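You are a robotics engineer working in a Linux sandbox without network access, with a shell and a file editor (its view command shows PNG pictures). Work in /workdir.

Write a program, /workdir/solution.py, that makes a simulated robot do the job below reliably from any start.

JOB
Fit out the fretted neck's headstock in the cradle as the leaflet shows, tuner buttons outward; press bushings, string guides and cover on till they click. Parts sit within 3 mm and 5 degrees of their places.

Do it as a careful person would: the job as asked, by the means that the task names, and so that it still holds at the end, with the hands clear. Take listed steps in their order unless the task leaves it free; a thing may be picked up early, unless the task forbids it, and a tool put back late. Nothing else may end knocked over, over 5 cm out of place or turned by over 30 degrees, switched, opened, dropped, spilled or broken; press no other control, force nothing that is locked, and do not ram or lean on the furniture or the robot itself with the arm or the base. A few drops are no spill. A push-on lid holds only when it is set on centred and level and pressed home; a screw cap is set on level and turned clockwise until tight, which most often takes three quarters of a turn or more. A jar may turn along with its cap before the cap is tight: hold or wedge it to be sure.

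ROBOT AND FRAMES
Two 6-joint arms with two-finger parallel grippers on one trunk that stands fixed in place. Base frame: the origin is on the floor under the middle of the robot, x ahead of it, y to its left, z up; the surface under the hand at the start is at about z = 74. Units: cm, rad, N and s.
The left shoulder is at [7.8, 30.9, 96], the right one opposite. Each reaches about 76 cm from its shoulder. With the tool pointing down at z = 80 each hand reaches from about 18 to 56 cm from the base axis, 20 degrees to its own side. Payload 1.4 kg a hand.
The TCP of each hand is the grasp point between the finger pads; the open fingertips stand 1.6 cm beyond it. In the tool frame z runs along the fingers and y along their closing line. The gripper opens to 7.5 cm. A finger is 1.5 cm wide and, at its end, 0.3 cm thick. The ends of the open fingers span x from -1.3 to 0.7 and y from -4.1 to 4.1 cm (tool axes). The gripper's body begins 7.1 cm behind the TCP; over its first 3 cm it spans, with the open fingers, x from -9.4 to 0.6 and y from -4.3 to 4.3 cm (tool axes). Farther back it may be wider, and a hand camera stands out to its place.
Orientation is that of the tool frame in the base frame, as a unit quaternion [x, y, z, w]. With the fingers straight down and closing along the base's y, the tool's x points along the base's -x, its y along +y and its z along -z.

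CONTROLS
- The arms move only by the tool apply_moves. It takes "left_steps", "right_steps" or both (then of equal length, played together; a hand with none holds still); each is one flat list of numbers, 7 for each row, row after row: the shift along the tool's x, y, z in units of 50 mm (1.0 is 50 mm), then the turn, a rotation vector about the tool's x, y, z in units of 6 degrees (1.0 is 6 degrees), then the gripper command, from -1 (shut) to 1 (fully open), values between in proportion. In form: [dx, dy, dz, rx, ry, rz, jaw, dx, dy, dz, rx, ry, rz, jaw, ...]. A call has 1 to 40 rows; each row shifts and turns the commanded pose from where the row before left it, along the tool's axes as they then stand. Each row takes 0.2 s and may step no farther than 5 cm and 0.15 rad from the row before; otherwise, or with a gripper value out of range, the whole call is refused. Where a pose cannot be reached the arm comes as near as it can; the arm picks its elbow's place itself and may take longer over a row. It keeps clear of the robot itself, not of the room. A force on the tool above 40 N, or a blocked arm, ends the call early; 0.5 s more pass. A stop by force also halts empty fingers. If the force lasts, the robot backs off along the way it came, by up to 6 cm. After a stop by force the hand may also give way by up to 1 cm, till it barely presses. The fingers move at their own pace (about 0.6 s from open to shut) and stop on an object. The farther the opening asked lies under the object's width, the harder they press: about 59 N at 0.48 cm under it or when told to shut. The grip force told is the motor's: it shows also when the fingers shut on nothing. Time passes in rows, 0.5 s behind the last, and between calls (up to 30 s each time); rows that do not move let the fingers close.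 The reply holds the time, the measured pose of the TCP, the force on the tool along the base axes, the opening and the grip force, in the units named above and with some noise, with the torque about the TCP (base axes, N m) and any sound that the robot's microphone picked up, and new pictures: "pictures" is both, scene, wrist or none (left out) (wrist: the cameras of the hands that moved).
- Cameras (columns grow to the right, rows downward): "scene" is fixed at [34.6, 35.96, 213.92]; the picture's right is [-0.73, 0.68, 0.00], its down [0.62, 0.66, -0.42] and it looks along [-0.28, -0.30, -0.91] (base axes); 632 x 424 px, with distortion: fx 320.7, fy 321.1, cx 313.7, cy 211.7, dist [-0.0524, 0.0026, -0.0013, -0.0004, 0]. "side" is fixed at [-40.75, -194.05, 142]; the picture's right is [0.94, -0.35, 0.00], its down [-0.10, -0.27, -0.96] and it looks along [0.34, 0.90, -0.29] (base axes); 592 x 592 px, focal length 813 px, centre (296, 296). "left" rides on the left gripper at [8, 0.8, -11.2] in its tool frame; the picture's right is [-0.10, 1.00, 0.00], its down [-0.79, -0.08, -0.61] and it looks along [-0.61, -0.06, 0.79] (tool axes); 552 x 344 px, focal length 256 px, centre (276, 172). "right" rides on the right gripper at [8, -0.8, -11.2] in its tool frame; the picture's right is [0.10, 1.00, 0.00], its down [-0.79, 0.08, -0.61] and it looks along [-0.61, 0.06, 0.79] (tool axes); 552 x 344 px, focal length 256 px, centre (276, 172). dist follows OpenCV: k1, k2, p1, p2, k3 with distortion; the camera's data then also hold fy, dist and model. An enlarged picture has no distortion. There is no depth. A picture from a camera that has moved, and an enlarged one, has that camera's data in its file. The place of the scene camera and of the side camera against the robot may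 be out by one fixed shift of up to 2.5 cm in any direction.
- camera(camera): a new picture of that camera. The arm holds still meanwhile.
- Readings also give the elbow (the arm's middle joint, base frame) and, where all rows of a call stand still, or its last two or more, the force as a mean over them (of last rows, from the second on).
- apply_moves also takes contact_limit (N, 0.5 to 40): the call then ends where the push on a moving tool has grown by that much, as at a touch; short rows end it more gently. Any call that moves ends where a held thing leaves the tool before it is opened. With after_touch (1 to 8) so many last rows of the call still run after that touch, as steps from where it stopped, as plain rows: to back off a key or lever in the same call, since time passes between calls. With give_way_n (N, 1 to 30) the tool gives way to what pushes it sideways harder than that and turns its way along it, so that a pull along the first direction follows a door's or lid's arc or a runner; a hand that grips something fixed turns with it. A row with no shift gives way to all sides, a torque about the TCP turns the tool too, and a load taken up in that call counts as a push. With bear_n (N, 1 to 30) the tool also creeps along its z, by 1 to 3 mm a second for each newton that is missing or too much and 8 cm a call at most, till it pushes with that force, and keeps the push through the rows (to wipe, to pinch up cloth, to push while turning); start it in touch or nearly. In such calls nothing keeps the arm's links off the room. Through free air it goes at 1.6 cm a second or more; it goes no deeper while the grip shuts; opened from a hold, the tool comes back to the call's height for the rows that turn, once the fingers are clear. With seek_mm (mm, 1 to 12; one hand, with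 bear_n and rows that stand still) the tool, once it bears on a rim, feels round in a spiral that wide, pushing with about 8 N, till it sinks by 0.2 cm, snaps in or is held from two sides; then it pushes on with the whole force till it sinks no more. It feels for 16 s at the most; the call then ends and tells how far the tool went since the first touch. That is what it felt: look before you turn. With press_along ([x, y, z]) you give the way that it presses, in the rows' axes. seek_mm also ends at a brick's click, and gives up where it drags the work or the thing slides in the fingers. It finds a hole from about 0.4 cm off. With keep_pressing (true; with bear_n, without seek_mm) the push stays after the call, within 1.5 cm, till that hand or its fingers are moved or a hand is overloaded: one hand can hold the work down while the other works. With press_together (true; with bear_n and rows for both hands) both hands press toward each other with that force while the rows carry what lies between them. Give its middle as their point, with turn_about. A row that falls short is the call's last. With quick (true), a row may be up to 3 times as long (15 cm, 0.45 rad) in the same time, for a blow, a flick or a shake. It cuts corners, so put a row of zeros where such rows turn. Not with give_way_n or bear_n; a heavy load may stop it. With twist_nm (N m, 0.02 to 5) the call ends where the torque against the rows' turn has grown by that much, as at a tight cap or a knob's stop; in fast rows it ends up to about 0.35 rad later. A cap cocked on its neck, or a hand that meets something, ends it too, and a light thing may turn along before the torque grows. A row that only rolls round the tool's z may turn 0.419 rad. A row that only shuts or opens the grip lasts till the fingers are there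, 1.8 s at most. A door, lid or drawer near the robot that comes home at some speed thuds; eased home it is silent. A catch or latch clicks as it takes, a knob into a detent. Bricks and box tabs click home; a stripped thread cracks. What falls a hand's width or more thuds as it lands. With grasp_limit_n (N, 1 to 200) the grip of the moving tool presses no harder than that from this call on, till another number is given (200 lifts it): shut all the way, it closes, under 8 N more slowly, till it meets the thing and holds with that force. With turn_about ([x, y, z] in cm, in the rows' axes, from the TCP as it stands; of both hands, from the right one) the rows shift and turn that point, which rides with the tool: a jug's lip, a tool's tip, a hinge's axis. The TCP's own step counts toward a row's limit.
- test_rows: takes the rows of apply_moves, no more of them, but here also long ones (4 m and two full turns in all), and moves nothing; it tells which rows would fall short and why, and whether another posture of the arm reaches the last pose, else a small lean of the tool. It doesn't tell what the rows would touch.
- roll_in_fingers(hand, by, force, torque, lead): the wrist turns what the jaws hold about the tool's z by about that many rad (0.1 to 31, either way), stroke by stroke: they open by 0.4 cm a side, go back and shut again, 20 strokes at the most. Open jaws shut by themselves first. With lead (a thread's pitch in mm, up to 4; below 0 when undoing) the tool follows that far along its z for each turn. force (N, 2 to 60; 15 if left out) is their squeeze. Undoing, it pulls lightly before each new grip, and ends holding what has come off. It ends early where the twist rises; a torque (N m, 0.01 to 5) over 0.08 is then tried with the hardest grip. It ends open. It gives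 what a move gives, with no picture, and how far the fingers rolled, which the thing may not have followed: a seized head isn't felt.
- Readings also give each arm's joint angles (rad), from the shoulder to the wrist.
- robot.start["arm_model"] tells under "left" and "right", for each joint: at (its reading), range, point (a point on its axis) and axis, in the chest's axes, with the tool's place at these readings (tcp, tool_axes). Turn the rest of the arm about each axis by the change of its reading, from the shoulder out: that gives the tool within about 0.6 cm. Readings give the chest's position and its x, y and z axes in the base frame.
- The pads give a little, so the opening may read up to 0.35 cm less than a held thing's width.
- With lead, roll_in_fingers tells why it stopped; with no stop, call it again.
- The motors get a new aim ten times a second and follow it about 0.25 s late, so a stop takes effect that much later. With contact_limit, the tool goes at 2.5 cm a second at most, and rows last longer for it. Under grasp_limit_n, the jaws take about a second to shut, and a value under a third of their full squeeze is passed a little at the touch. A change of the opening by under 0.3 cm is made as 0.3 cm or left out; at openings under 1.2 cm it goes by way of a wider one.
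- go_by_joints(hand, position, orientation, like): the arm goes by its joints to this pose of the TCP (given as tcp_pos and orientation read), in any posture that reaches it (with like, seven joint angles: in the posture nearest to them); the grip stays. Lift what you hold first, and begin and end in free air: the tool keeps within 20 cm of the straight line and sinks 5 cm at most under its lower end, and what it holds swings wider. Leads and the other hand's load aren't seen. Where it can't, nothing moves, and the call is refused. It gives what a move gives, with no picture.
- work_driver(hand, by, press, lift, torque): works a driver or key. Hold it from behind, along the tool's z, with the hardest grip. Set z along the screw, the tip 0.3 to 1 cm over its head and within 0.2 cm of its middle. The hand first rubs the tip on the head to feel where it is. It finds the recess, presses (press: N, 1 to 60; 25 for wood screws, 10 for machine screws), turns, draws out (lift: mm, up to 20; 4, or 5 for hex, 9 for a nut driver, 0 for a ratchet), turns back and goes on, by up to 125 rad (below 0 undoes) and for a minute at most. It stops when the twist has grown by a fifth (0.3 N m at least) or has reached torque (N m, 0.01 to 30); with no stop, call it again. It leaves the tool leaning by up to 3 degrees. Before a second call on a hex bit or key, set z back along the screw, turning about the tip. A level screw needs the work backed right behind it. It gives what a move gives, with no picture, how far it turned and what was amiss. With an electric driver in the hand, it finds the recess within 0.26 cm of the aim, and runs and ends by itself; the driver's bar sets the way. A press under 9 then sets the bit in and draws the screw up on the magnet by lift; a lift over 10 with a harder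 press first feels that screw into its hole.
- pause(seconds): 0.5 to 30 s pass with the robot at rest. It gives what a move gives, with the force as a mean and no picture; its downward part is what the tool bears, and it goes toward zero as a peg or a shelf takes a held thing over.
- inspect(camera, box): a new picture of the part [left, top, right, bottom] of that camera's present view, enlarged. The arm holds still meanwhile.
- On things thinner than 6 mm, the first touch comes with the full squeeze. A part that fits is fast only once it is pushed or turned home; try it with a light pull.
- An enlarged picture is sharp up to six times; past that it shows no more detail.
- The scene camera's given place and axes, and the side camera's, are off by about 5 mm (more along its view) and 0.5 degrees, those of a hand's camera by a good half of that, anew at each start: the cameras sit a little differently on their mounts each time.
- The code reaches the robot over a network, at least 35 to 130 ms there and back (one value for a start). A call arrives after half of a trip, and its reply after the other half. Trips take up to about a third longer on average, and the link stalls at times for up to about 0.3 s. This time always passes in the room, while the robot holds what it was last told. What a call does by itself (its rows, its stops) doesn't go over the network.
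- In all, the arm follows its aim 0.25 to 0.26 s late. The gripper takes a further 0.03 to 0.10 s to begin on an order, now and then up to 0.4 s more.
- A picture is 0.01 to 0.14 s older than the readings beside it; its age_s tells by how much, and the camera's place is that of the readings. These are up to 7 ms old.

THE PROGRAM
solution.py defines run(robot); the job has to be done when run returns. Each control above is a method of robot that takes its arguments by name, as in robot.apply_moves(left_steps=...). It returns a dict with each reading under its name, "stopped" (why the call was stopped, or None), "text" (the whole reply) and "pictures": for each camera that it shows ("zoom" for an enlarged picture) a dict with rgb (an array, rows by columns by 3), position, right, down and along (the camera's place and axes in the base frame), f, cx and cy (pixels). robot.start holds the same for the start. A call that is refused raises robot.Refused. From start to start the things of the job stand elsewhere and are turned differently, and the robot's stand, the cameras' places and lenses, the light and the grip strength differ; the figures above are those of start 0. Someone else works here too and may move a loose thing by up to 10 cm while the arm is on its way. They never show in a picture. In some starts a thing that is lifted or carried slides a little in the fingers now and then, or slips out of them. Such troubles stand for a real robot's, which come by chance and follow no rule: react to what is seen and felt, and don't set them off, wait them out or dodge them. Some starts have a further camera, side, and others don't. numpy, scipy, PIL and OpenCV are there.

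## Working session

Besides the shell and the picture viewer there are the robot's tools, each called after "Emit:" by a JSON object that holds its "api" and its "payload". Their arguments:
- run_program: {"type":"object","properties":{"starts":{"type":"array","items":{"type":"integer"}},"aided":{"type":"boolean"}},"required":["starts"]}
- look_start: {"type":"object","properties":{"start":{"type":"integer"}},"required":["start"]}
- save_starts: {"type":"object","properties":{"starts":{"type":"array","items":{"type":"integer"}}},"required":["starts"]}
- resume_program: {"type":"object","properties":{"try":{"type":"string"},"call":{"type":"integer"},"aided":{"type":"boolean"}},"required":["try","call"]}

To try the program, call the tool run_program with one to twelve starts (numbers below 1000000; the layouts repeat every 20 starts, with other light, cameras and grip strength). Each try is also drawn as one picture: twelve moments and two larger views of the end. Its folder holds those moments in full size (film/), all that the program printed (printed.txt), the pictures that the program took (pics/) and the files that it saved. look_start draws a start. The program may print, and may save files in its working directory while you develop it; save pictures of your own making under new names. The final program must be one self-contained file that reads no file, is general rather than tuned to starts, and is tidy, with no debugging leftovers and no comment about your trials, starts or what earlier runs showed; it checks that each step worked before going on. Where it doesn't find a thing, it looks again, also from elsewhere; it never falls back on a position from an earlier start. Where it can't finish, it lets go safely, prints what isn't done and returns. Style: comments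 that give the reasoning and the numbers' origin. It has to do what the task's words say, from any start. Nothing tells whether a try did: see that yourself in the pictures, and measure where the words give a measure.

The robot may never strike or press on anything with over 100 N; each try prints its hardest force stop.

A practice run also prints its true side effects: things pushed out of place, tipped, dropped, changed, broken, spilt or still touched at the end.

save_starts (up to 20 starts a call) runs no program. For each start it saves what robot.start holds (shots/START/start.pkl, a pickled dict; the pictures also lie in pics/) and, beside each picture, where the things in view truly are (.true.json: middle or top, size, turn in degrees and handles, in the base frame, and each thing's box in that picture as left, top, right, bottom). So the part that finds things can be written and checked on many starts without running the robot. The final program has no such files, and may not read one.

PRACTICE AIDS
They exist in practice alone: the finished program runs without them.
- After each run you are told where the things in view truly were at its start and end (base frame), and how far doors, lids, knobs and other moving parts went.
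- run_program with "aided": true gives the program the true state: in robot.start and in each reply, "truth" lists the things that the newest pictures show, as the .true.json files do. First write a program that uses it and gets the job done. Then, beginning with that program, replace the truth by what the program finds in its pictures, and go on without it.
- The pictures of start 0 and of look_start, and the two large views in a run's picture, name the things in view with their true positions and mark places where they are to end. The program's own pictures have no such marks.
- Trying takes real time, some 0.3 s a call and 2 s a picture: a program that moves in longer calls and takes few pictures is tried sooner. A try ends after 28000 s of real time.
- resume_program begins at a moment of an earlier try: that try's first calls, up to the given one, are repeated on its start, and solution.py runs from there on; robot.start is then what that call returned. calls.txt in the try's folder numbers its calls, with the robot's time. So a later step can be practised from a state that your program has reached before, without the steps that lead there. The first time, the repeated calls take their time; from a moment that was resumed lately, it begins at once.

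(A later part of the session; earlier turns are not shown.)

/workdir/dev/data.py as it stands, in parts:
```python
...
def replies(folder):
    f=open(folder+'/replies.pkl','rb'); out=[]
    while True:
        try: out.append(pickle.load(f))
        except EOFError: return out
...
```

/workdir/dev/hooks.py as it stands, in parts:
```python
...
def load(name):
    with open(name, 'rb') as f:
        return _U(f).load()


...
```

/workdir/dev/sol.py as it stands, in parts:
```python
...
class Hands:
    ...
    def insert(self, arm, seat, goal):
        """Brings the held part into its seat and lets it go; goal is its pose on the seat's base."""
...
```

```bash
cd /workdir && cat src/8_plan.py src/9a_hands.py
```

```text
# --------------------------------------------------------------------------------- planning

class Seat:
    """Where a part belongs: T in the frame of its base.

    travel: how far above this the part first engages.  entry: how deep it must be in to be let go.
    marks: the points of the part that have to be lined up, and within: how closely."""

    def __init__(self, kind, base, T, travel, entry, marks=((0, 0),), within=0.02, clicks=False):
        self.kind, self.base, self.T, self.travel, self.entry = kind, base, T, travel, entry
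        self.marks, self.within, self.clicks = level(marks, 0), within, clicks
        self.part, self.clicked, self.done = None, False, False

    @property
    def pose(self):
        return self.base.pose @ self.T

    def miss(self, part):
        """How far the part is off: sideways, in height, in tilt and in turn."""
        T = inv(self.pose) @ part.pose
        turn = abs(np.angle(np.exp(1j * self.kind.turns * bearing(T[:, 0])))) / max(self.kind.turns, 1)
        return norm(T[:2, 3]), T[2, 3], angle(T[:3, 2], UP), turn


def alike(kind, T):
    """The poses that look the same as T.  A round part that lies keeps its y axis level."""
    count = kind.turns or (24 if abs(T[2, 2]) > 0.99 else 2)
    return [T @ at(0, 0, 0, 2 * np.pi * i / count) for i in range(count)]


def closings(P, hold):
    """Headings of the tool at which the pads close level on this hold of a part at P."""
    if hold.axis is None and abs(P[2, 2]) > 0.9:
        return np.arange(24) * 15 * DEG
    axis = unit(np.cross(UP, P[:3, 2]) if hold.axis is None else P[:3, :3] @ hold.axis)
    return bearing(axis) + np.array([-90, 90] if abs(axis[2]) < 0.45 else []) * DEG


def tip_corner(R):
    """The lowest point of the fingertips, between the fingers, in the tool's frame."""
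    return np.array([np.interp(R[2, 0], (-0.08, 0.08), (TIP_FRONT, TIP_BACK)), 0, TIP_Z])


def grasp(kind, P, hold, yaw, pitch):
    """The tool's pose for this hold.  Leaning fingers take the part near their lowest corner."""
    R, point = tool_axes(yaw, pitch), apply(P, hold.point)
    depth = min(hold.depth, point[2] - apply(P, kind.shape.corners)[:, 2].min() - 0.08)
    corner = tip_corner(R)
    x = (TIP_FRONT + TIP_BACK) / 2 + 0.3 * np.clip(pitch / (35 * DEG), -1, 1)
    return pose(R, point - R @ [x, 0, TIP_Z + (depth - R[2, 0] * (x - corner[0])) / R[2, 2]])


def canonical(kind, hold, G):
    """The tool's pose in a part's frame; a round part is spun so that the closing line is along y."""
    return G if kind.turns else at(0, 0, 0, np.pi / 2 - bearing(G[:, 1 if hold.axis is None else 0])) @ G


Way = collections.namedtuple('Way', 'cost part arm hold yaw pitch opening goal')


class Planner:
    """Chooses the arm, the grasp and the goal for a part, by way of the bench if it must be taken anew."""

    REGRASP = 4.0                                     # on the scale of Arm.strain, where 1 is a slightly awkward pose

    def __init__(self, scene):
        self.scene, self.rooms = scene, {}
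        self.random, self.whim = np.random.default_rng(0), 0.0

    @staticmethod
    def awkwardness(arm, poses):
        """Upright fingers are best: past 35 degrees the camera comes close to the bench and sees little."""
        lean = np.arccos(np.clip(-poses[..., 2, 2], -1, 1))
        cost = arm.strain(poses) + 1.8 * lean ** 2 + 25 * np.maximum(lean - 36 * DEG, 0) + 8 * abs(poses[..., 2, 1])
        return np.where(lean < 56 * DEG, cost, np.inf)

    def crowding(self, arm, T, width, part, P=None):
        """A cost for little room round the fingers; the part counts only if it lies at P."""
        key = (arm.side, round(width, 2), P is None, T.round(2).tobytes())
        if key not in self.rooms:
            room = self.scene.room(arm, T, width, skip=[part], limit=0.45, planning=True)
            for shape, F in arm.fingers(T, width) if P is not None else []:
                room = gap(shape, F, part.shape, P, room)
            self.rooms[key] = 8 * (0.45 - room) if room > 0.02 else np.inf
        return self.rooms[key]

    def grasps(self, kind, P):
        """All (hold, yaw, pitch) for a part at P, the tool's poses, and these in the part's frame."""
        choices = [(hold, yaw, pitch * DEG) for hold in kind.holds for yaw in closings(P, hold) for pitch in range(-40, 46, 5)]
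        tools = np.array([grasp(kind, P, *choice) for choice in choices]).reshape(-1, 4, 4)
        relative = np.array([canonical(kind, choice[0], inv(P) @ T) for choice, T in zip(choices, tools)]).reshape(-1, 4, 4)
        return choices, tools, relative

    def cheapest(self, part, P, goals, extra=0.0):
        """The best clear way from P to one of the goal poses (where the part is let go), or None."""
        choices, tools, relative = self.grasps(part.kind, P)
        if not choices:
            return None
        ends, holding = np.array(goals) @ relative[:, None], np.array([choice[0].cost for choice in choices])
        holding += self.whim * self.random.random(len(choices))
        costs = np.array([(self.awkwardness(arm, tools) + holding)[:, None] + self.awkwardness(arm, ends) + extra
                          for arm in self.scene.arms])
        best, found = Way(np.inf, *[None] * 7), 0
        for a, i, j in zip(*np.unravel_index(np.argsort(costs, axis=None), costs.shape)):
            if costs[a, i, j] >= best.cost or found > 30:
                break
            arm, hold = self.scene.arms[a], choices[i][0]
            cost, opening = min((self.crowding(arm, tools[i], hold.width + play, part, P), hold.width + play) for play in (1.0, 0.5))
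            if cost < np.inf:
                cost += costs[a, i, j] + self.crowding(arm, ends[i, j], hold.width + 0.6, part) / 2
                found += cost < np.inf
                if cost < best.cost:
                    best = Way(cost, part, arm, *choices[i], opening, j)
        return best if best.cost < np.inf else None

    def free_places(self, part):
        """A few points on the open bench that both arms reach, far from everything else."""
        scene = self.scene
        grid = np.mgrid[BENCH_X[0]:BENCH_X[1] - 5:1.5, BOARD_HALF + 4:BENCH_Y[1] - 5:1.5].reshape(2, -1).T
        points = apply(scene.cradle.T, level(grid, 0))
        points = points[np.max([norm(points[:, :2] - arm.foot[:2], axis=1) for arm in scene.arms], 0) < 62]
        room = np.full(len(points), 7.0)
        for thing in scene.things:
            if thing is not part:
                local = apply(inv(thing.pose), points + UP)
                room = np.min([room] + [solid.distance(local) for solid in thing.shape.solids], 0)
        score = room - 0.08 * np.max([norm(points[:, :2] - arm.foot[:2], axis=1) for arm in scene.arms], 0)
        score[room < part.shape.radius + 1] = -np.inf
        places = []
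        while len(places) < 4 and score.max() > -np.inf:
            places.append(points[score.argmax()])
            score[norm(points - places[-1], axis=1) < 7] = -np.inf
        return places

    def stopovers(self, part):
        """Poses on the open bench (rests x spots) that the part can be laid down in."""
        spots = np.array([at(*place, yaw * DEG) for place in self.free_places(part) for yaw in range(0, 360, 20)])
        if not len(spots):
            raise Setback('no room on the bench')
        return spots @ np.array(part.kind.rests or [part.kind.set_down(np.eye(3))])[:, None]

    def seat_goals(self, seats):
        """(seat, pose in its base's frame) for all that a part may take, and the poses at which it can be let go."""
        goals = [(seat, T) for seat in seats for T in alike(seat.kind, seat.T)]
        return goals, [raised(seat.base.pose @ T, seat.travel - seat.entry) for seat, T in goals]

    def plan(self, parts, seats):
        """The next move as a Way whose goal is (seat, pose), or (None, pose) for a stop on the bench."""
        self.rooms = {}
        goals, poses = self.seat_goals(seats)
        direct = min(filter(None, (self.cheapest(part, part.pose, poses) for part in parts)), key=lambda way: way.cost, default=None)
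        ways = [direct._replace(goal=goals[direct.goal])] if direct else []
        if parts[0].kind.rests and not (direct and direct.cost < self.REGRASP + 4):
            ways += filter(None, (self.detour(part, poses) for part in parts))
        if not ways:
            raise Setback(f'no grasp for a {parts[0].kind.name}')
        return min(ways, key=lambda way: way.cost)

    def detour(self, part, finals):
        """The best way to a pose on the bench from which the part can then go to its seat."""
        kind, stops, onward = part.kind, self.stopovers(part), []
        for rank, poses in enumerate(stops):
            choices, tools, relative = self.grasps(kind, poses[0])
            tools = (poses @ inv(poses[0]))[:, None] @ tools
            costs = [self.awkwardness(arm, tools) + self.awkwardness(arm, np.array(finals) @ relative[:, None]).min(1)
                     + [choice[0].cost for choice in choices] for arm in self.scene.arms]
            # A stop with no way on is still a step toward one that has.
            onward += list(np.minimum(np.min(costs, axis=(0, 2)), 20) + 0.2 * rank)
        stops, onward = stops.reshape(-1, 4, 4), np.array(onward)
        goals = np.concatenate([stops] if kind.turns == 1 else [stops, stops @ at(0, 0, 0, np.pi)])
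        for _ in range(6):
            way = self.cheapest(part, part.pose, goals, self.REGRASP + np.resize(onward, len(goals)))
            if way is None:
                return None
            i = way.goal % len(stops)
            further = self.cheapest(part, stops[i], finals)
            actual = min(further.cost if further else np.inf, 20)
            surprise, onward[i] = actual - onward[i], actual
            if surprise < 4:
                break
        return way._replace(cost=way.cost + surprise, goal=(None, goals[way.goal]))

    def placing(self, arm, poses):
        """Which of these poses the part in the hand is best let go at."""
        self.rooms = {}
        tools = np.array(poses) @ inv(arm.held.T)
        costs = self.awkwardness(arm, tools)
        for i in np.argsort(costs)[:40]:
            costs[i] += self.crowding(arm, tools[i], arm.width + 0.6, arm.held) / 2 - 100
        if costs.min() > 0:
            raise Setback(f'the {arm.held.kind.name} cannot be set down as it is held')
        return costs.argmin()

    def pressing(self, part, point, opening, favourite):
        """An arm and the tool's axes for bearing down with the fingertips on this point."""
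        self.rooms = {}
        axes = [tool_axes(yaw * DEG, pitch * DEG) for yaw in range(-120, 121, 10) for pitch in range(5, 46, 5)]
        tools = np.array([pose(R, point - R @ tip_corner(R)) for R in axes])
        best = (np.inf,)
        for arm in self.scene.arms:
            costs = self.awkwardness(arm, tools) + self.whim * self.random.random(len(tools))
            costs += 0.5 * np.array([norm(unrot(R.T @ arm.tool[:3, :3])) for R in axes]) if arm is favourite else 2.5
            for i in np.argsort(costs)[:25]:
                if costs[i] < best[0]:
                    best = min(best, (costs[i] + self.crowding(arm, raised(tools[i], 0.2), opening, part), arm.side, i))
        if best[0] == np.inf:
            raise Setback(f'no way to press on the {part.kind.name}')
        return self.scene.arms[best[1] == 'right'], axes[best[2]]


# --------------------------------------------------------------------------------- handling

def slip(part, shift, turn):
    """Covariance for a held part that has slid between the pads, which keep it from moving across them."""
    turn = turn * min(1, 5 / part.shape.radius)
    return scatter(part.T, part.hold.point, [shift, shift / 5, shift, turn / 3, turn, turn / 3])


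def rise(part, T):
    """How far a part's top stands above the fingertips when the tool is at T."""
    return apply(part.pose, part.shape.corners)[:, 2].max() - apply(T, tip_corner(T))[2]


class Hands:
    """Takes parts up, sets them down, and fits and presses them under the eyes of both cameras."""

    def __init__(self, scene, survey, planner):
        self.scene, self.survey, self.planner = scene, survey, planner

    # --- taking and leaving

    def pick(self, way):
        scene, arm, part, hold = self.scene, way.arm, way.part, way.hold

        def target():
            yaws = closings(part.pose, hold)
            if not len(yaws):
                raise Setback(f'the {part.kind.name} lies otherwise than it seemed')
            return grasp(part.kind, part.pose, hold, yaws[np.cos(yaws - way.yaw).argmax()], way.pitch)
        arm.grip(way.opening)
        scene.travel(arm, raised(target(), rise(part, target()) + 3))
        self.survey.confirm(arm, part, closely=True)
        arm.move(raised(target(), rise(part, target()) + 0.4), within=0.2)
        self.survey.confirm(arm, part)
        arm.move(target(), free=False)
        for _ in range(3):
            self.survey.confirm(arm, part)
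            pads = apply(inv(target()) @ part.pose, [hold.point])
            miss = (apply(target(), pads) - apply(arm.tool, pads))[0]
            if abs(miss[2]) < 0.07 and norm(miss[:2]) < 0.13:
                break
            arm.creep(arm.correction(target(), pads), pads, 0.04)
        arm.grip(0)
        if not hold.width - 0.55 < arm.width < hold.width + 0.35:
            arm.grip(way.opening)
            raise Setback(f'the fingers missed the {part.kind.name}', part.place)
        # The pads have centred the part and squared it up.
        T = inv(arm.tool) @ part.pose
        axis, onto = (T[:3, 2], [1, 0, 1]) if hold.axis is None else (T[:3, :3] @ hold.axis, [0, 1, 0])
        R = swing(axis, axis * onto) @ T[:3, :3]
        T = inv(canonical(part.kind, hold, inv(pose(R, apply(T, hold.point) * [1, 0, 1] - R @ hold.point))))
        part.hold, arm.held = hold, part
        part.put(T, np.zeros((6, 6)), arm)
        part.loosen(slip(part, 0.15, 5 * DEG))
        arm.move(raised(arm.tool, 1.5), pace=0.5, free=False)
        self.check_held(arm)

    def check_held(self, arm, view=None):
        """Measures how the part sits in the fingers, allowing for it to have slid there."""
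        scene, part = self.scene, arm.held
        if view is None and part is scene.neck:
            view = scene.watching(scene.other(arm), apply(part.pose, UP), 10)
        view = view or scene.picture(arm, part.place, part.shape.radius + 1)
        for shift, turn in ((0.015, 0.4 * DEG), (0.15, 5 * DEG), (0.4, 15 * DEG)):
            part.loosen(slip(part, shift, turn))
            if scene.measure(view, part) is not False:
                return
        raise Setback(f'the {part.kind.name} is not in the fingers as it was', part.place)

    def let_go(self, arm, base=None):
        """Opens the fingers just enough, and lifts them clear of the part."""
        part, arm.held = arm.held, None
        T = inv(base.pose) @ part.pose if base else part.pose
        part.put(T, doubt(T, np.zeros(3), 0.1, 0.15, *[4 * DEG / max(part.shape.radius, 2)] * 2), base)
        arm.grip(arm.width + 0.9)
        arm.move(raised(arm.tool, rise(part, arm.tool) + 1.5), pace=0.7, free=False)

    def put_down(self, arm, P):
        """Sets the held part on the bench at P."""
        part = arm.held
        self.scene.travel(arm, raised(P, 2.0) @ inv(part.T), within=0.3)
        self.check_held(arm)
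        arm.move(raised(P, 0.35) @ inv(part.T), pace=0.5, within=0.2)
        arm.push(arm.toward(raised(arm.tool, P[2, 3] - part.pose[2, 3] - 0.25)), 0.5, apply(part.T, part.kind.balance))
        P = pose(P[:3, :3], np.r_[part.pose[:2, 3], P[2, 3]])
        self.let_go(arm)
        part.put(P, doubt(P, part.kind.balance, 0.3, 0.04, 2 * DEG, 5 * DEG))

    # --- fitting

    def watch(self, worker, marks):
        """Brings the other hand's camera to where it sees these points from a new side."""
        scene, point = self.scene, marks.mean(0)
        arm = scene.other(worker)
        poses, costs = scene.viewpoints(arm, point, (25, 30, 36, 43), range(-25, 66, 10))
        poses, costs = np.concatenate([poses, [arm.tool]]), np.r_[0.5 * costs + 1, 0 if scene.in_sight(arm, point) else np.inf]
        eyes = (poses @ arm.lens)[:, :3, 3]
        distance = norm(point - eyes, axis=1)
        rays = (point - eyes) / distance[:, None]
        parallax = np.arccos(abs(rays @ unit(point - worker.camera[:3, 3])))
        costs += 6 * np.maximum(60 * DEG - parallax, 0) + 3 * abs(np.arccos(-rays[:, 2]) - 55 * DEG) + 0.08 * distance
        screens = worker.fingers() + [(HAND_BODY, worker.tool), (ROOM, scene.cradle.T)]
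        screens += [(t.shape, t.pose) for t in scene.parts if t is not worker.held and 1 < norm((t.place - point)[:2]) < 9]
        for mark in marks:
            hidden = np.zeros(len(eyes), bool)
            for shape, T in screens:
                local, eye = apply(inv(T), eyes), apply(inv(T), mark)
                for solid in shape.solids:
                    hidden |= solid.hides(local, eye, -0.05)
            costs += 6 * hidden / len(marks)
        scene.go_best([(arm, poses, costs)], make_way=False)

    def observe(self, worker, seat, part, both=True):
        """The cameras measure the part against its seat.  Returns how many of them saw it there."""
        scene, count = self.scene, 0
        for arm in (worker, scene.other(worker))[:1 + both]:
            middle, radius = (apply(seat.pose, seat.travel * UP) + apply(part.pose, UP)) / 2, max(2.6, part.shape.radius + 0.5)
            if part is scene.neck:
                middle, radius = (part.place, 12) if arm is worker else (middle, 6.5)
            view = scene.picture(arm, middle, radius)
            if scene.measure(view, seat.base) is False:
                arm.arrive(arm.q, jolt=1.0)
                scene.measure(view, seat.base)
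            for other in scene.parts:
                if other is not part and other.holder and norm((other.place - middle)[:2]) < radius - 1:
                    scene.measure(view, other)
            if part is arm.held or part is worker.held is scene.neck:
                self.check_held(worker, view)
                count += 1
            else:
                count += bool(scene.measure(view, part))
        return count

    def aim(self, arm, target, marks, within, look):
        """Lines the tool up so that the shoulder alone, turning on, takes it to target().

        The joints stick and slip by millimetres; with one joint moving, that can't put the tool off sideways."""
        for attempt in range(6):
            look()
            change, J = arm.correction(target(), marks()), arm.motion(marks())
            drop = -J[:, 2, 1].mean() * change[1]
            aside = norm(J[:, :2] @ (change * [1, 0, 1, 1, 1, 1]), axis=1).mean()
            if aside < within * (1 + 0.2 * attempt) and drop > 0.05:
                return
            change[1] *= 1 - np.clip(drop, 0.15, 0.5) / drop
            arm.creep(change, marks(), 0.6 * within)

    def insert(self, arm, seat, goal):
        """Brings the held part into its seat and lets it go; goal is its pose on the seat's base."""
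        scene, part = self.scene, arm.held
        marks = lambda: apply(part.T, seat.marks)
        above = lambda height: raised(seat.base.pose @ goal, height) @ inv(part.T)
        depth = lambda: seat.travel - seat.miss(part)[1]

        def push(change, force, wiggle):
            arm.push(change, force, marks().mean(0), wiggle)
            part.loosen(slip(part, 0.05, 2 * DEG))
            self.observe(arm, seat, part)
        scene.travel(arm, above(seat.travel + 1.3), within=0.4)
        self.watch(arm, apply(part.pose, ring(min(part.shape.radius, 3) / 2, 0.3, sides=8)))
        self.observe(arm, seat, part)
        for attempt in range(4):
            arm.move(above(seat.travel + 0.35), pace=0.5, within=0.2)
            self.aim(arm, lambda: above(seat.travel - 0.03), marks, seat.within, lambda: self.observe(arm, seat, part))
            for wiggle in (0, 0.008, 0.016):
                if depth() < 0.15:
                    push(arm.correction(above(seat.travel - 0.3), marks()) * [0, 1, 0, 0, 0, 0], 2.0, wiggle)
            if depth() >= 0.15:
                break
            arm.move(raised(arm.tool, 0.7), pace=0.5, free=False)
        else:
            raise Setback(f'the {part.kind.name} did not go in')
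        wiggle = 0.0
        while depth() < seat.entry - 0.06 and wiggle < 0.02:
            before = depth()
            push(arm.toward(above(max(seat.travel - before - 0.9, -0.1))), 4.0, wiggle)
            wiggle += 0.008 * (depth() < before + 0.1)
        self.let_go(arm, seat.base)
        seat.part = part

    def press(self, seat, favourite):
        """Bears down on a part that stands in its seat, harder and harder, till it clicks.  Returns the arm."""
        scene, part = self.scene, seat.part
        top = part.shape.corners[:, 2].max() * UP
        opening = 2 * POST_RADIUS + 0.25 if part.kind is BUSHING else 0.0          # astride the post
        arm, R = self.planner.pressing(part, apply(seat.pose, top), opening, favourite)
        corner = tip_corner(R)
        above = lambda height: pose(R, apply(part.pose, top) + height * UP - R @ corner)
        post = max(seat.travel - seat.miss(part)[1] - top[2], 0.0)
        arm.grip(opening)
        scene.travel(arm, above(post + 1.2), within=0.4)
        self.watch(arm, apply(part.pose, ring(0.6, top[2] - 0.3, sides=8)))

        def look():
            scene.measure(scene.picture(arm, apply(arm.tool, corner), 2.6), Fingers(arm))
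            self.observe(arm, seat, part, both=False)
        self.observe(arm, seat, part)
        arm.move(above(post + 0.35), pace=0.5, within=0.2)
        self.aim(arm, lambda: above(post), lambda: [corner], 0.04, look)
        arm.push(arm.correction(above(post - 0.2), [corner]) * [0, 1, 0, 0, 0, 0], 1.0, corner)
        arm.push(arm.toward(raised(arm.tool, apply(part.pose, top)[2] - apply(arm.tool, corner)[2] - 0.3)), 2.0, corner)
        arm.heard = ''
        for force in (8, 14, 20, 26, 32):
            arm.bear(force, corner)
            if 'click' in arm.heard:
                break
        arm.relax()
        seat.clicked = 'click' in arm.heard
        T = raised(part.T, -seat.miss(part)[1] * (1 if seat.clicked else 0.5))
        part.put(T, doubt(T, part.kind.balance, 0.05, 0.08 if seat.clicked else 0.3, 2 * DEG, 2 * DEG), seat.base)
        arm.move(raised(arm.tool, 3), pace=0.7, free=False)
        return arm
```

```bash
cd /workdir && cat src/9b_job.py dev/hooks.py dev/t_surv.py dev/s1.py dev/data.py dev/sub.py build.sh
```

```text
# ---------------------------------------------------------------------------------- the job

class Job:
    """The leaflet's steps, in its order."""

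    ORDER = [TUNER, NECK, BUSHING, GUIDE, COVER, NUT]

    def __init__(self, robot):
        self.scene = Scene(robot)
        self.survey, self.planner = Survey(self.scene), Planner(self.scene)
        self.hands = Hands(self.scene, self.survey, self.planner)
        self.seats, self.worker = [], self.scene.arms[0]

    def prepare(self):
        scene, survey = self.scene, self.survey
        survey.find_fixtures()
        survey.calibrate()
        survey.search(lambda: False)
        cradle, neck = scene.cradle, scene.neck
        pocket, posts = PLATE_TOP - BOARD_TOP, POST_TOP - TUNER_HEIGHT
        corners = oblong(span(0, TUNER_HALF), span(0, TUNER_HALF), 0)[:, :2]
        # A machine head's button points along its y, so that the far row is turned by half a turn.
        self.seats = [Seat(TUNER, cradle, at(x, y, BOARD_TOP, np.pi * (y < 0)), pocket, pocket, corners, 0.03) for x, y in POSTS]
        self.seats.append(Seat(NECK, cradle, at(0, 0, BOARD_TOP + TUNER_HEIGHT), posts, posts, POSTS + [(SADDLE_FRONT, 0)], 0.07))
        self.seats += [Seat(BUSHING, neck, at(x, y, HEAD_TOP - SLEEVE_TOP), posts - HEAD_TOP + SLEEVE_TOP, 1.0, clicks=True)
                       for x, y in POSTS]
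        self.seats += [Seat(GUIDE, neck, at(GUIDE_X, y, HEAD_TOP - PIN_TOP), PIN_TOP, 0.45, clicks=True) for y in span(0, GUIDE_Y)]
        self.seats.append(Seat(COVER, neck, at(RECESS_X, 0, HEAD_TOP - TAB_TOP), TAB_TOP, 0.4,
                               [(x, 0) for x in span(0, TAB_HALF_X)], clicks=True))
        slot = FRETBOARD_TOP - SLOT_FLOOR
        self.seats.append(Seat(NUT, neck, at(SLOT_X, 0, SLOT_FLOOR), slot, slot, [(0, y) for y in span(0, NUT_HALF_Y)]))

    def loose(self, kind):
        return [thing for thing in self.scene.things if thing.kind is kind and thing.holder is None]

    def complete(self, kind):
        """Fills all the seats of one kind, trying again after setbacks."""
        seats = [seat for seat in self.seats if seat.kind is kind]
        for _ in range(5 * len(seats) + 10):
            left = [seat for seat in seats if not seat.done]
            if not left:
                return
            try:
                self.advance(kind, left)
                self.planner.whim = 0.0
            except (Setback, self.scene.robot.Refused) as setback:
                print('Trying again:', setback)
                self.planner.whim += 1.0
                self.recover(getattr(setback, 'place', None))
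        raise Setback(f'the {kind.name} step failed again and again')

    def advance(self, kind, seats):
        """One move: presses a part that waits for it, or brings a part to its seat or a step nearer."""
        hands, planner = self.hands, self.planner
        for seat in seats:
            if seat.part:
                if seat.clicks:
                    self.worker = hands.press(seat, self.worker)
                return self.check(seat)
        if not self.survey.search(lambda: self.loose(kind)):
            raise Setback(f'no {kind.name} is to be seen')
        way = planner.plan(self.loose(kind), seats)
        arm = self.worker = way.arm
        hands.pick(way)
        seat, goal = way.goal
        if seat is None:
            return hands.put_down(arm, goal)
        goals, poses = planner.seat_goals(seats)
        seat, goal = goals[planner.placing(arm, poses)]
        hands.insert(arm, seat, goal)
        self.check(seat)

    def check(self, seat):
        """Looks whether the part is home; if it is not even in its seat, it counts as loose again."""
        part = seat.part
        seen = self.hands.observe(self.worker, seat, part)
        sideways, height, tilt, turn = seat.miss(part)
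        # The job allows 3 mm and 5 degrees; a part that is truly home is well within that.
        if seen and sideways < 0.22 and abs(height) < 0.15 and max(tilt, turn) < 4 * DEG and (seat.clicked or not seat.clicks):
            seat.done = True
        elif not (seen and seat.clicks and sideways < 0.25 and height < seat.travel - 0.1 and tilt < 15 * DEG):
            seat.part = None
            part.put(part.pose, doubt(part.pose, part.kind.balance, 0.3, 0.1, 2 * DEG, 2 * DEG))
            if not seen and part is not self.scene.neck:
                self.scene.parts.remove(part)
            raise Setback(f'the {part.kind.name} is not in its seat', part.place)

    def recover(self, place):
        """Frees both hands, and looks again at the place where something was amiss."""
        scene = self.scene
        for arm in scene.arms:
            arm.relax()
            if arm.held and arm.width < arm.held.hold.width - 0.55:
                place = arm.held.place
                if arm.held is not scene.neck:
                    scene.parts.remove(arm.held)
                arm.held.put(arm.held.pose, np.zeros((6, 6)))
                arm.held = None
            if arm.tool[2, 3] < BENCH_Z + 9:
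                arm.move(raised(arm.tool, 2.5), pace=0.5, free=False)
            if arm.held:
                stops = self.planner.stopovers(arm.held).reshape(-1, 4, 4)
                self.hands.put_down(arm, stops[self.planner.placing(arm, stops)])
        if place is not None:
            self.survey.scan(scene.look_at(np.r_[place[:2], BENCH_Z + 1], 12, scene.arms, 34, 20 * DEG))


def run(robot):
    job = Job(robot)
    job.prepare()
    for kind in job.ORDER:
        job.complete(kind)


# ======================================================================= development hooks
import os, pickle, time, io, sys
SHARED = {k: v for k, v in list(globals().items()) if isinstance(v, (Shape, Kind))}
SHARED.update({k + '.shape': v.shape for k, v in list(SHARED.items()) if isinstance(v, Kind)})
DEV = dict(calls=0, pics=0, truth={}, t0=time.process_time(), view=None, img=None, robot=None)


class _P(pickle.Pickler):
    def persistent_id(self, o):
        if isinstance(o, (Shape, Kind)):
            for k, v in SHARED.items():
                if v is o:
                    return k
        if type(o).__name__ in ('Recorder', 'FakeRobot'):
            return 'robot'
        if isinstance(o, type) and o.__module__ == __name__:
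            return 'class:' + o.__name__
        if isinstance(o, View):
            return 'none'


class _U(pickle.Unpickler):
    def persistent_load(self, k):
        if k == 'none':
            return None
        if k.startswith('class:'):
            return globals()[k[6:]]
        return DEV['robot'] if k == 'robot' else SHARED[k]


def dump(o, name):
    with open(name, 'wb') as f:
        _P(f).dump(o)


def load(name):
    with open(name, 'rb') as f:
        return _U(f).load()


def log(*a):
    print('[c%d p%d cpu%.0f]' % (DEV['calls'], DEV['pics'], time.process_time() - DEV['t0']), *a, flush=True, file=DEV.get('file') or sys.stdout)


class Recorder:
    def __init__(self, robot):
        self._r, self.start, self.Refused = robot, robot.start, robot.Refused
        DEV['robot'] = self
        os.makedirs('snap', exist_ok=True)
        os.makedirs('ov', exist_ok=True)
        self._f = open('replies.pkl', 'wb')
        DEV['file'] = open('log.txt', 'w')
        np.set_printoptions(precision=3, suppress=True, linewidth=170)

    def __getattr__(self, name):
        def call(**kw):
            r = getattr(self._r, name)(**kw)
            DEV['calls'] += 1
            DEV['reply'] = r
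            pickle.dump((DEV['calls'], name, kw, {k: v for k, v in r.items() if k != 'pictures'}), self._f)
            self._f.flush()
            if r.get('stopped'):
                log('STOPPED', r['stopped'])
            return r
        return call


def draw(img, view, shape, T, screens=(), colour=(255, 0, 255), step=3.0):
    P, N = view.edges(shape, T, screens, step)
    k = img.shape[1] / view.size[0]
    for u in (view.project(apply(T, P)) + 0.5) * k - 0.5:
        cv2.circle(img, tuple(int(round(c * 16)) for c in u), 8, colour, -1, cv2.LINE_AA, 4)


def canvas(view, k=2):
    return cv2.resize(np.clip(view.rgb, 0, 255).astype(np.uint8), None, fx=k, fy=k, interpolation=cv2.INTER_CUBIC)


def flush_overlay():
    if DEV['img'] is not None and os.path.isdir('ov'):
        cv2.imwrite('ov/%03d.jpg' % DEV['pics'], DEV['img'][..., ::-1], [1, 88])
    DEV['img'] = None


_picture, _accept = Scene.picture, Scene.accept


def picture_hook(self, arm, *a, **k):
    flush_overlay()
    view = _picture(self, arm, *a, **k)
    DEV['pics'] += 1
    r = DEV.get('reply', {})
    if 'pictures' in r and os.path.isdir('snap'):
        pic = list(r['pictures'].values())[0]
        dump(dict(scene=self, arm=arm, picture=pic, truth=r.get('truth'), call=DEV['calls']), 'snap/%03d.pkl' % DEV['pics'])
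    DEV['view'], DEV['img'], DEV['line'] = view, canvas(view), 0
    return view


def note(view, text):
    if view is DEV['view'] and DEV['img'] is not None:
        DEV['line'] += 1
        cv2.putText(DEV['img'], text, (4, 18 * DEV['line']), 0, 0.55, (255, 255, 0), 1, cv2.LINE_AA)


def accept_hook(self, view, thing, fit):
    if view is DEV['view'] and DEV['img'] is not None:
        draw(DEV['img'], view, fit.shape, fit.T, fit.screens, step=5)
        name = thing.kind.name if hasattr(thing, 'kind') else 'fingers'
        note(view, '%s s%.2f n%d z%.1f' % (name, fit.support, fit.count, fit.surprise))
    return _accept(self, view, thing, fit)


Scene.picture, Scene.accept = picture_hook, accept_hook


_take_in, _identify = Survey.take_in, Evidence.identify


def identify_hook(self, point, *a):
    r = _identify(self, point, *a)
    DEV['found'] = r
    return r


def take_in_hook(self, view, point):
    part = _take_in(self, view, point)
    r = DEV['found']
    text = 'nothing' if not r else '%s w%.1f s%.2f tilt%.0f lev%d shown%.2f' % (r[1].name, r[0], r[3].support, np.arccos((view.arm.camera @ r[3].T)[2, 2]) / DEG, r[4], self.scene.shown(view, r[1].shape, r[2], part))
    log('take_in', point.round(1), 'TAKEN' if part else 'refused', text)
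    note(view, text)
    if r and not part and DEV['img'] is not None:
        draw(DEV['img'], view, r[3].shape, r[3].T, r[3].screens, (255, 0, 0), 5)
    return part


Survey.take_in, Evidence.identify = take_in_hook, identify_hook


def report(S):
    for t in S.things:
        log(t.kind.name, t.pose[:3, 3], 'yaw %.1f tilt %.1f' % (bearing(t.pose[:, 0]) / DEG, np.arccos(min(t.pose[2, 2], 1)) / DEG), 'sd', np.sqrt(np.diag(S.belief.P)[t.slot]) * [1, 1, 1, 57, 57, 57])
    for a in S.arms:
        log(a.side, 'zero', a.errors[a.ZERO] / DEG, 'mount', a.errors[a.MOUNT] * [1, 1, 1, 57, 57, 57])


def run(robot):
    robot = Recorder(robot)
    S = Scene(robot)
    V = Survey(S)
    try:
        V.find_fixtures()
        V.calibrate()
        report(S)
        V.search(lambda: False)
        report(S)
        print({k.name[:5]: sum(p.kind is k for p in S.parts) for k in PARTS}, bool(S.block), DEV['calls'], DEV['pics'])
        dump(V, 'state.pkl')
    except Setback as e:
        print('setback', e)
    flush_overlay()
import sys; sys.path.insert(0,'/workdir'); sys.path.insert(0,'/workdir/dev')
from sol import *
import json
for k in PARTS: print(k.name,[(round(np.arccos(T[2,2])/DEG),round(apply(T,k.balance)[2],2)) for T in k.rests])
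class FakeRobot:
    def __init__(s,st): s.start=st
for s in range(20):
    st=pickle.load(open('/workdir/shots/%d/start.pkl'%s,'rb')); S=Scene(FakeRobot(st)); V=Survey(S)
    tr=[t for t in json.load(open('/workdir/shots/%d/pics/000_scene.true.json'%s))['things'] if 'neck' in t['name']]
    arm=S.arms[1]; v=View(st['pictures']['right']); v.arm=arm; t0=time.time()
    a=S.measure(v,Fingers(arm))
    f=V.locate(v,CRADLE,(34,66),(-18,22),np.array([84,90,96])*DEG); g=V.locate(v,NECK,(18,54),(-28,14),np.arange(78,103,6)*DEG)
    out=[]
    for k,x in ((CRADLE,f),(NECK,g)):
        if x: t=V.enter(v,k,x); out.append('%s %.2f n%d %s %.0f'%(k.name,x.support,x.count,t.T[:2,3].round(1),bearing(t.T[:,0])/DEG))
    print(s,a,out,[(t['centre'][0],round(t['centre'][1]+24.3,1),t['yaw']+180) for t in tr],'%.1fs'%(time.time()-t0))
import sys; sys.path.insert(0,'/workdir'); sys.path.insert(0,'/workdir/dev')
from sol import *
import glob, json
KN={'machine head':TUNER,'tuner bushing':BUSHING,'string guide':GUIDE,'truss rod cover':COVER,'slotted bone nut':NUT,'fretted neck':NECK,'neck cradle':CRADLE,'bushing block':BLOCK}
def replies(folder):
    f=open(folder+'/replies.pkl','rb'); out=[]
    while True:
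        try: out.append(pickle.load(f))
        except EOFError: return out
def truth_list(t): return t['things'] if isinstance(t,dict) else (t or [])
def merged(folder,s):
    T={}
    for r in replies(folder):
        for t in truth_list(r[3].get('truth')): T[(t['name'],tuple(np.round(np.array(t['centre'][:2]))))]=t
    for j in glob.glob('/workdir/shots/%d/pics/*.true.json'%(s%20)):
        for t in json.load(open(j))['things']: T.setdefault((t['name'],tuple(np.round(np.array(t['centre'][:2])))),t)
    out=[]
    for t in T.values():
        if t['name'] in KN and not any(o['name']==t['name'] and norm(np.subtract(o['centre'],t['centre']))<0.5 for o in out): out.append(t)
    return out
def tpose(t):
    k=KN[t['name']]; x,y,z=t['centre']; yaw=t['yaw']*DEG; base=74.0 if t['foot_top_z'][0]<74.7 else 75.35
    if k is TUNER: return at(x,y,base,yaw)@at(0,-1.2,0)
    if k is NECK: return at(x,y,74,yaw+np.pi)@at(24.26,0,0)
    if k is CRADLE: return at(x,y,74,yaw+np.pi)@at(24.8,0,0)
    if k is BLOCK: return at(x,y,74,yaw+np.pi)
    if t['tilt']>10: return None
    return at(x,y,base,yaw)
def union(items):
    so=[];cr=[]
    for sh,T in items:
        so+=[Solid(apply(T,s.corners),s.finish) for s in sh.solids]
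        if len(sh.creases): cr.append(apply(T,sh.corners[sh.creases]))
    return Shape(so,cr)
if __name__=='__main__':
    for folder in sys.argv[1:]:
        s=int(folder.split('start')[1]); tr=merged(folder,s)
        last=load(sorted(glob.glob(folder+'/snap/*.pkl'))[-1])['scene']
        if not any(t['name']=='neck cradle' for t in tr):
            x,y=last.cradle.T[:2,3]; tr.append(dict(name='neck cradle',centre=[42.8+5*round((x-42.8)/5),-23+5*round((y-1.8)/5),76.2],yaw=-90,tilt=0,foot_top_z=[74,78]))
        if not any(t['name']=='bushing block' for t in tr):
            B=tpose([t for t in tr if t['name']=='neck cradle'][0])@inv(last.cradle.T)@last.block.T
            tr.append(dict(name='bushing block',centre=[*B[:2,3].round(2),75.1],yaw=bearing(B[:,0])/DEG-180,tilt=0,foot_top_z=[74,78]))
        cr=[t for t in tr if t['name']=='neck cradle']; bl=[t for t in tr if t['name']=='bushing block']
        print(s,len(tr),{k.name:sum(KN[t['name']] is k for t in tr) for k in PARTS},[t['centre'] for t in cr+bl],[(t['name'][:7],t['tilt']) for t in tr if t['tilt']>5])
        W=union([(KN[t['name']].shape,tpose(t)) for t in tr if tpose(t) is not None]); out=[]
        for f in sorted(glob.glob(folder+'/snap/*.pkl'))[4:]:
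            d=load(f); v=View(d['picture']); arm=v.arm=d['arm']; S=d['scene']
            C=arm.camera
            if S.cradle and cr: C=tpose(cr[0])@inv(S.cradle.T)@C
            scr=[(sh,inv(arm.camera)@T,0.15) for sh,T in arm.fingers()]+[(GRIPPER,inv(arm.camera)@arm.tool,0)]
            A=adjoint(C); k=3 if int(f[-7:-4])<8 else 1
            fit=Fit(v,W,inv(C),(A*(k*np.array([.4,.4,.4,.012,.012,.012]))**2)@A.T,scr)
            fit=Fit(v,W,fit.T,(A*(np.array([.05,.05,.3,.001,.001,.005]))**2)@A.T,scr) if fit.count else fit
            out.append(dict(file=f,C=inv(fit.T),support=fit.support,count=fit.count))
        print('   ',' '.join('%.2f'%o['support'] for o in out))
        pickle.dump(dict(truth=tr,pics=out),open(folder+'/label.pkl','wb'))
def sub(path, old, new, count=1):
    path=path if path.startswith('/') else __import__('glob').glob('/workdir/src/%s*.py'%path)[0]
    s=open(path).read()
    assert old in s, (path, old)
    assert count!=1 or s.count(old)==1, ('ambiguous', path, old)
    open(path,'w').write(s.replace(old,new,count))
#!/bin/bash
# build.sh [extra files]: concatenates src/*.py (+ extras) into solution.py
cd /workdir && cat src/[0-9]*.py "$@" > solution.py && python3 dev/lint.py solution.py && python3 -c "import solution" && cp solution.py dev/sol.py && echo built
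```

```bash
cd /workdir && ls runs | tail -30; ls runs/*/label.pkl; python3 - <<'E'
import pickle,sys
sys.path.insert(0,'dev')
f=open('runs/016_start0/replies.pkl','rb')
for i in range(6):
    r=pickle.load(f)
    print(r[0],r[1],{k:(v if len(str(v))<200 else str(v)[:400]) for k,v in r[3].items() if k!='truth'})
L=pickle.load(open(sorted(__import__('glob').glob('runs/*_start0/label.pkl'))[-1],'rb'))
for t in L['truth']: print(t)
E
```

```text
008_start0
008_start3
009_start0
010_start0
010_start20
011_start0
012_start0
013_start0
013_start20
013_start40
013_start60
014_start0
014_start1
014_start15
014_start18
014_start2
014_start3
014_start4
014_start5
014_start6
014_start7
015_start0
015_start3
015_start4
015_start6
015_start7
016_start0
016_start3
016_start4
016_start6
runs/014_start0/label.pkl
runs/014_start1/label.pkl
runs/014_start15/label.pkl
runs/014_start18/label.pkl
runs/014_start2/label.pkl
runs/014_start3/label.pkl
runs/014_start4/label.pkl
runs/014_start5/label.pkl
runs/014_start6/label.pkl
1 test_rows {'stopped': None, 'text': 'every row is in reach', 'every row is in reach': ''}
2 apply_moves {'stopped': None, 'text': 'time_s: 3.1\nleft_tcp_pos: [32.99, 30.01, 100.11]\nleft_orientation: [0.001, 0.996, -0.002, 0.092]\nleft_contact_force: [0.8, 0.8, -0.1]\nleft_moment: [-0.02, 0.02, -0.07]\nleft_width: 7.5\nleft_finger_force: 0.1\nleft_joint angles: [0.0, -0.009, 0.0, 1.735, 1.232, 1.567, -0.003]\nleft_elbow: [7.8, 29.99, 122.41]\nright_tcp_pos: [29.77, -14.61, 98.81]\nright_orientation: [-0.006, 1.0, 0.005, -0.003]\nright_c', 'time_s': 3.1, 'left_tcp_pos': [32.99, 30.01, 100.11], 'left_orientation': [0.001, 0.996, -0.002, 0.092], 'left_contact_force': [0.8, 0.8, -0.1], 'left_moment': [-0.02, 0.02, -0.07], 'left_width': 7.5, 'left_finger_force': 0.1, 'left_joint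 angles': [0.0, -0.009, 0.0, 1.735, 1.232, 1.567, -0.003], 'left_elbow': [7.8, 29.99, 122.41], 'right_tcp_pos': [29.77, -14.61, 98.81], 'right_orientation': [-0.006, 1.0, 0.005, -0.003], 'right_contact_force': [0.1, 0.1, 0.8], 'right_moment': [-0.03, 0.0, 0.01], 'right_width': 7.5, 'right_finger_force': 0.1, 'right_joint angles': [0.494, 0.188, 0.0, 1.588, 1.365, 1.559, 0.482], 'right_elbow': [12.12, -26.72, 121.89], "left joints allow a turn about the tool's z of": [2.094, -2.094], 'chest position': [0.01, 0.01, 95.99], 'chest axes': [[1.0, 0.0, 0.0], [0.0, 1.0, 0.0], [0.0, 0.0, 1.0]]}
3 apply_moves {'stopped': None, 'text': 'time_s: 4.3\nleft_tcp_pos: [32.98, 30.05, 100.12]\nleft_orientation: [0.0, 0.996, -0.002, 0.092]\nleft_contact_force: [-1.5, -0.2, 0.5]\nleft_mean force: [-1.21, 0.26, -0.13]\nleft_moment: [-0.01, -0.04, -0.01]\nleft_width: 7.5\nleft_finger_force: 0.0\nleft_joint angles: [-0.003, -0.009, 0.0, 1.735, 1.232, 1.567, -0.003]\nleft_elbow: [7.8, 29.99, 122.41]\nright_tcp_pos: [29.77, -14.61, 98.81]\nright_orientat', 'time_s': 4.3, 'left_tcp_pos': [32.98, 30.05, 100.12], 'left_orientation': [0.0, 0.996, -0.002, 0.092], 'left_contact_force': [-1.5, -0.2, 0.5], 'left_mean force': [-1.21, 0.26, -0.13], 'left_moment': [-0.01, -0.04, -0.01], 'left_width': 7.5, 'left_finger_force': 0.0, 'left_joint angles': [-0.003, -0.009, 0.0, 1.735, 1.232, 1.567, -0.003], 'left_elbow': [7.8, 29.99, 122.41], 'right_tcp_pos': [29.77, -14.61, 98.81], 'right_orientation': [-0.006, 1.0, 0.005, -0.003], 'right_contact_force': [0.6, 0.0, -0.4], 'right_mean force': [-0.25, -0.1, 0.08], 'right_moment': [0.02, -0.01, 0.0], 'right_width': 7.5, 'right_finger_force': 0.0, 'right_joint angles': [0.494, 0.188, 0.0, 1.588, 1.365, 1.559, 0.482], 'right_elbow': [12.12, -26.72, 121.89], "left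 joints allow a turn about the tool's z of": [2.094, -2.094], 'chest position': [0.01, 0.01, 95.99], 'chest axes': [[1.0, 0.0, 0.0], [0.0, 1.0, 0.0], [0.0, 0.0, 1.0]]}
4 inspect {'stopped': None, 'text': '1.68 times; it has an f, cx and cy of its own', '1.68 times; it has an f, cx and cy of its own': ''}
5 apply_moves {'stopped': None, 'text': 'time_s: 6.0\nleft_tcp_pos: [32.98, 30.0, 100.12]\nleft_orientation: [0.001, 0.996, -0.002, 0.092]\nleft_contact_force: [-1.5, 0.5, -1.5]\nleft_mean force: [-2.27, 0.28, -1.0]\nleft_moment: [0.0, -0.05, -0.02]\nleft_width: 1.18\nleft_finger_force: 0.3\nleft_joint angles: [-0.002, -0.009, 0.0, 1.735, 1.232, 1.567, -0.003]\nleft_elbow: [7.8, 29.99, 122.41]\nright_tcp_pos: [29.77, -14.61, 98.81]\nright_orientati', 'time_s': 6.0, 'left_tcp_pos': [32.98, 30.0, 100.12], 'left_orientation': [0.001, 0.996, -0.002, 0.092], 'left_contact_force': [-1.5, 0.5, -1.5], 'left_mean force': [-2.27, 0.28, -1.0], 'left_moment': [0.0, -0.05, -0.02], 'left_width': 1.18, 'left_finger_force': 0.3, 'left_joint angles': [-0.002, -0.009, 0.0, 1.735, 1.232, 1.567, -0.003], 'left_elbow': [7.8, 29.99, 122.41], 'right_tcp_pos': [29.77, -14.61, 98.81], 'right_orientation': [-0.006, 1.0, 0.005, -0.003], 'right_contact_force': [0.1, -0.3, -0.5], 'right_mean force': [-0.1, -0.14, -0.07], 'right_moment': [-0.01, -0.01, 0.0], 'right_width': 7.5, 'right_finger_force': 0.0, 'right_joint angles': [0.494, 0.188, 0.0, 1.588, 1.365, 1.559, 0.482], 'right_elbow': [12.12, -26.72, 121.89], "left joints allow a turn about the tool's z of": [2.094, -2.094], 'chest position': [0.01, 0.01, 95.99], 'chest axes': [[1.0, 0.0, 0.0], [0.0, 1.0, 0.0], [0.0, 0.0, 1.0]]}
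6 inspect {'stopped': None, 'text': '2.97 times; it has an f, cx and cy of its own', '2.97 times; it has an f, cx and cy of its own': ''}
{'name': 'fretted neck', 'centre': [33.9, -36.1, 75.3], 'size': [64.1, 8.0, 2.5], 'yaw': -88.0, 'tilt': 0, 'foot_top_z': [74.0, 76.5]}
{'name': 'machine head', 'centre': [33.2, 12.6, 75.9], 'size': [2.0, 4.4, 3.8], 'yaw': 84.0, 'tilt': 0, 'foot_top_z': [74.0, 77.8]}
{'name': 'machine head', 'centre': [23.9, -0.7, 75.9], 'size': [2.0, 4.4, 3.8], 'yaw': -11.0, 'tilt': 0, 'foot_top_z': [74.0, 77.8]}
{'name': 'machine head', 'centre': [28.1, 2.1, 75.9], 'size': [2.0, 4.4, 3.8], 'yaw': 6.0, 'tilt': 0, 'foot_top_z': [74.0, 77.8]}
{'name': 'machine head', 'centre': [28.9, 7.5, 75.9], 'size': [2.0, 4.4, 3.8], 'yaw': 118.0, 'tilt': 0, 'foot_top_z': [74.0, 77.8]}
{'name': 'machine head', 'centre': [38.9, 12.7, 75.9], 'size': [2.0, 4.4, 3.8], 'yaw': 175.0, 'tilt': 0, 'foot_top_z': [74.0, 77.8]}
{'name': 'machine head', 'centre': [37.0, 7.5, 75.9], 'size': [2.0, 4.4, 3.8], 'yaw': -92.0, 'tilt': 0, 'foot_top_z': [74.0, 77.8]}
{'name': 'slotted bone nut', 'centre': [27.6, 16.6, 74.6], 'size': [0.6, 4.3, 1.2], 'yaw': -170.0, 'tilt': 0, 'foot_top_z': [74.0, 75.1]}
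{'name': 'tuner bushing', 'centre': [53.2, 13.9, 76.0], 'size': [1.5, 1.5, 1.2], 'yaw': 82.0, 'tilt': 0, 'foot_top_z': [75.4, 76.6]}
{'name': 'tuner bushing', 'centre': [33.0, 18.6, 74.6], 'size': [1.5, 1.5, 1.2], 'yaw': -13.0, 'tilt': 0, 'foot_top_z': [74.0, 75.2]}
{'name': 'tuner bushing', 'centre': [30.5, 26.6, 74.6], 'size': [1.5, 1.5, 1.2], 'yaw': 153.0, 'tilt': 0, 'foot_top_z': [74.0, 75.2]}
{'name': 'tuner bushing', 'centre': [47.9, 18.3, 76.0], 'size': [1.5, 1.5, 1.2], 'yaw': -47.0, 'tilt': 0, 'foot_top_z': [75.4, 76.6]}
{'name': 'tuner bushing', 'centre': [35.8, -0.4, 74.6], 'size': [1.5, 1.5, 1.2], 'yaw': -67.0, 'tilt': 0, 'foot_top_z': [74.0, 75.2]}
{'name': 'tuner bushing', 'centre': [38.4, 23.0, 74.6], 'size': [1.5, 1.5, 1.2], 'yaw': 98.0, 'tilt': 0, 'foot_top_z': [74.0, 75.2]}
{'name': 'string guide', 'centre': [24.0, -15.7, 74.6], 'size': [1.2, 1.2, 1.7], 'yaw': 45.0, 'tilt': 90, 'foot_top_z': [74.0, 75.2]}
{'name': 'string guide', 'centre': [50.2, 10.1, 74.5], 'size': [1.2, 1.2, 1.7], 'yaw': -145.0, 'tilt': 69, 'foot_top_z': [73.5, 75.4]}
{'name': 'truss rod cover', 'centre': [55.3, 25.2, 74.6], 'size': [3.4, 1.9, 1.2], 'yaw': 61.0, 'tilt': 0, 'foot_top_z': [74.0, 75.2]}
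{'name': 'bushing block', 'centre': [49.2, 16.0, 75.1], 'size': [10.4, 15.6, 2.3], 'yaw': -90.0, 'tilt': 0, 'foot_top_z': [74.0, 76.3]}
{'name': 'neck cradle', 'centre': [47.8, -28, 76.2], 'yaw': -90, 'tilt': 0, 'foot_top_z': [74, 78]}
```

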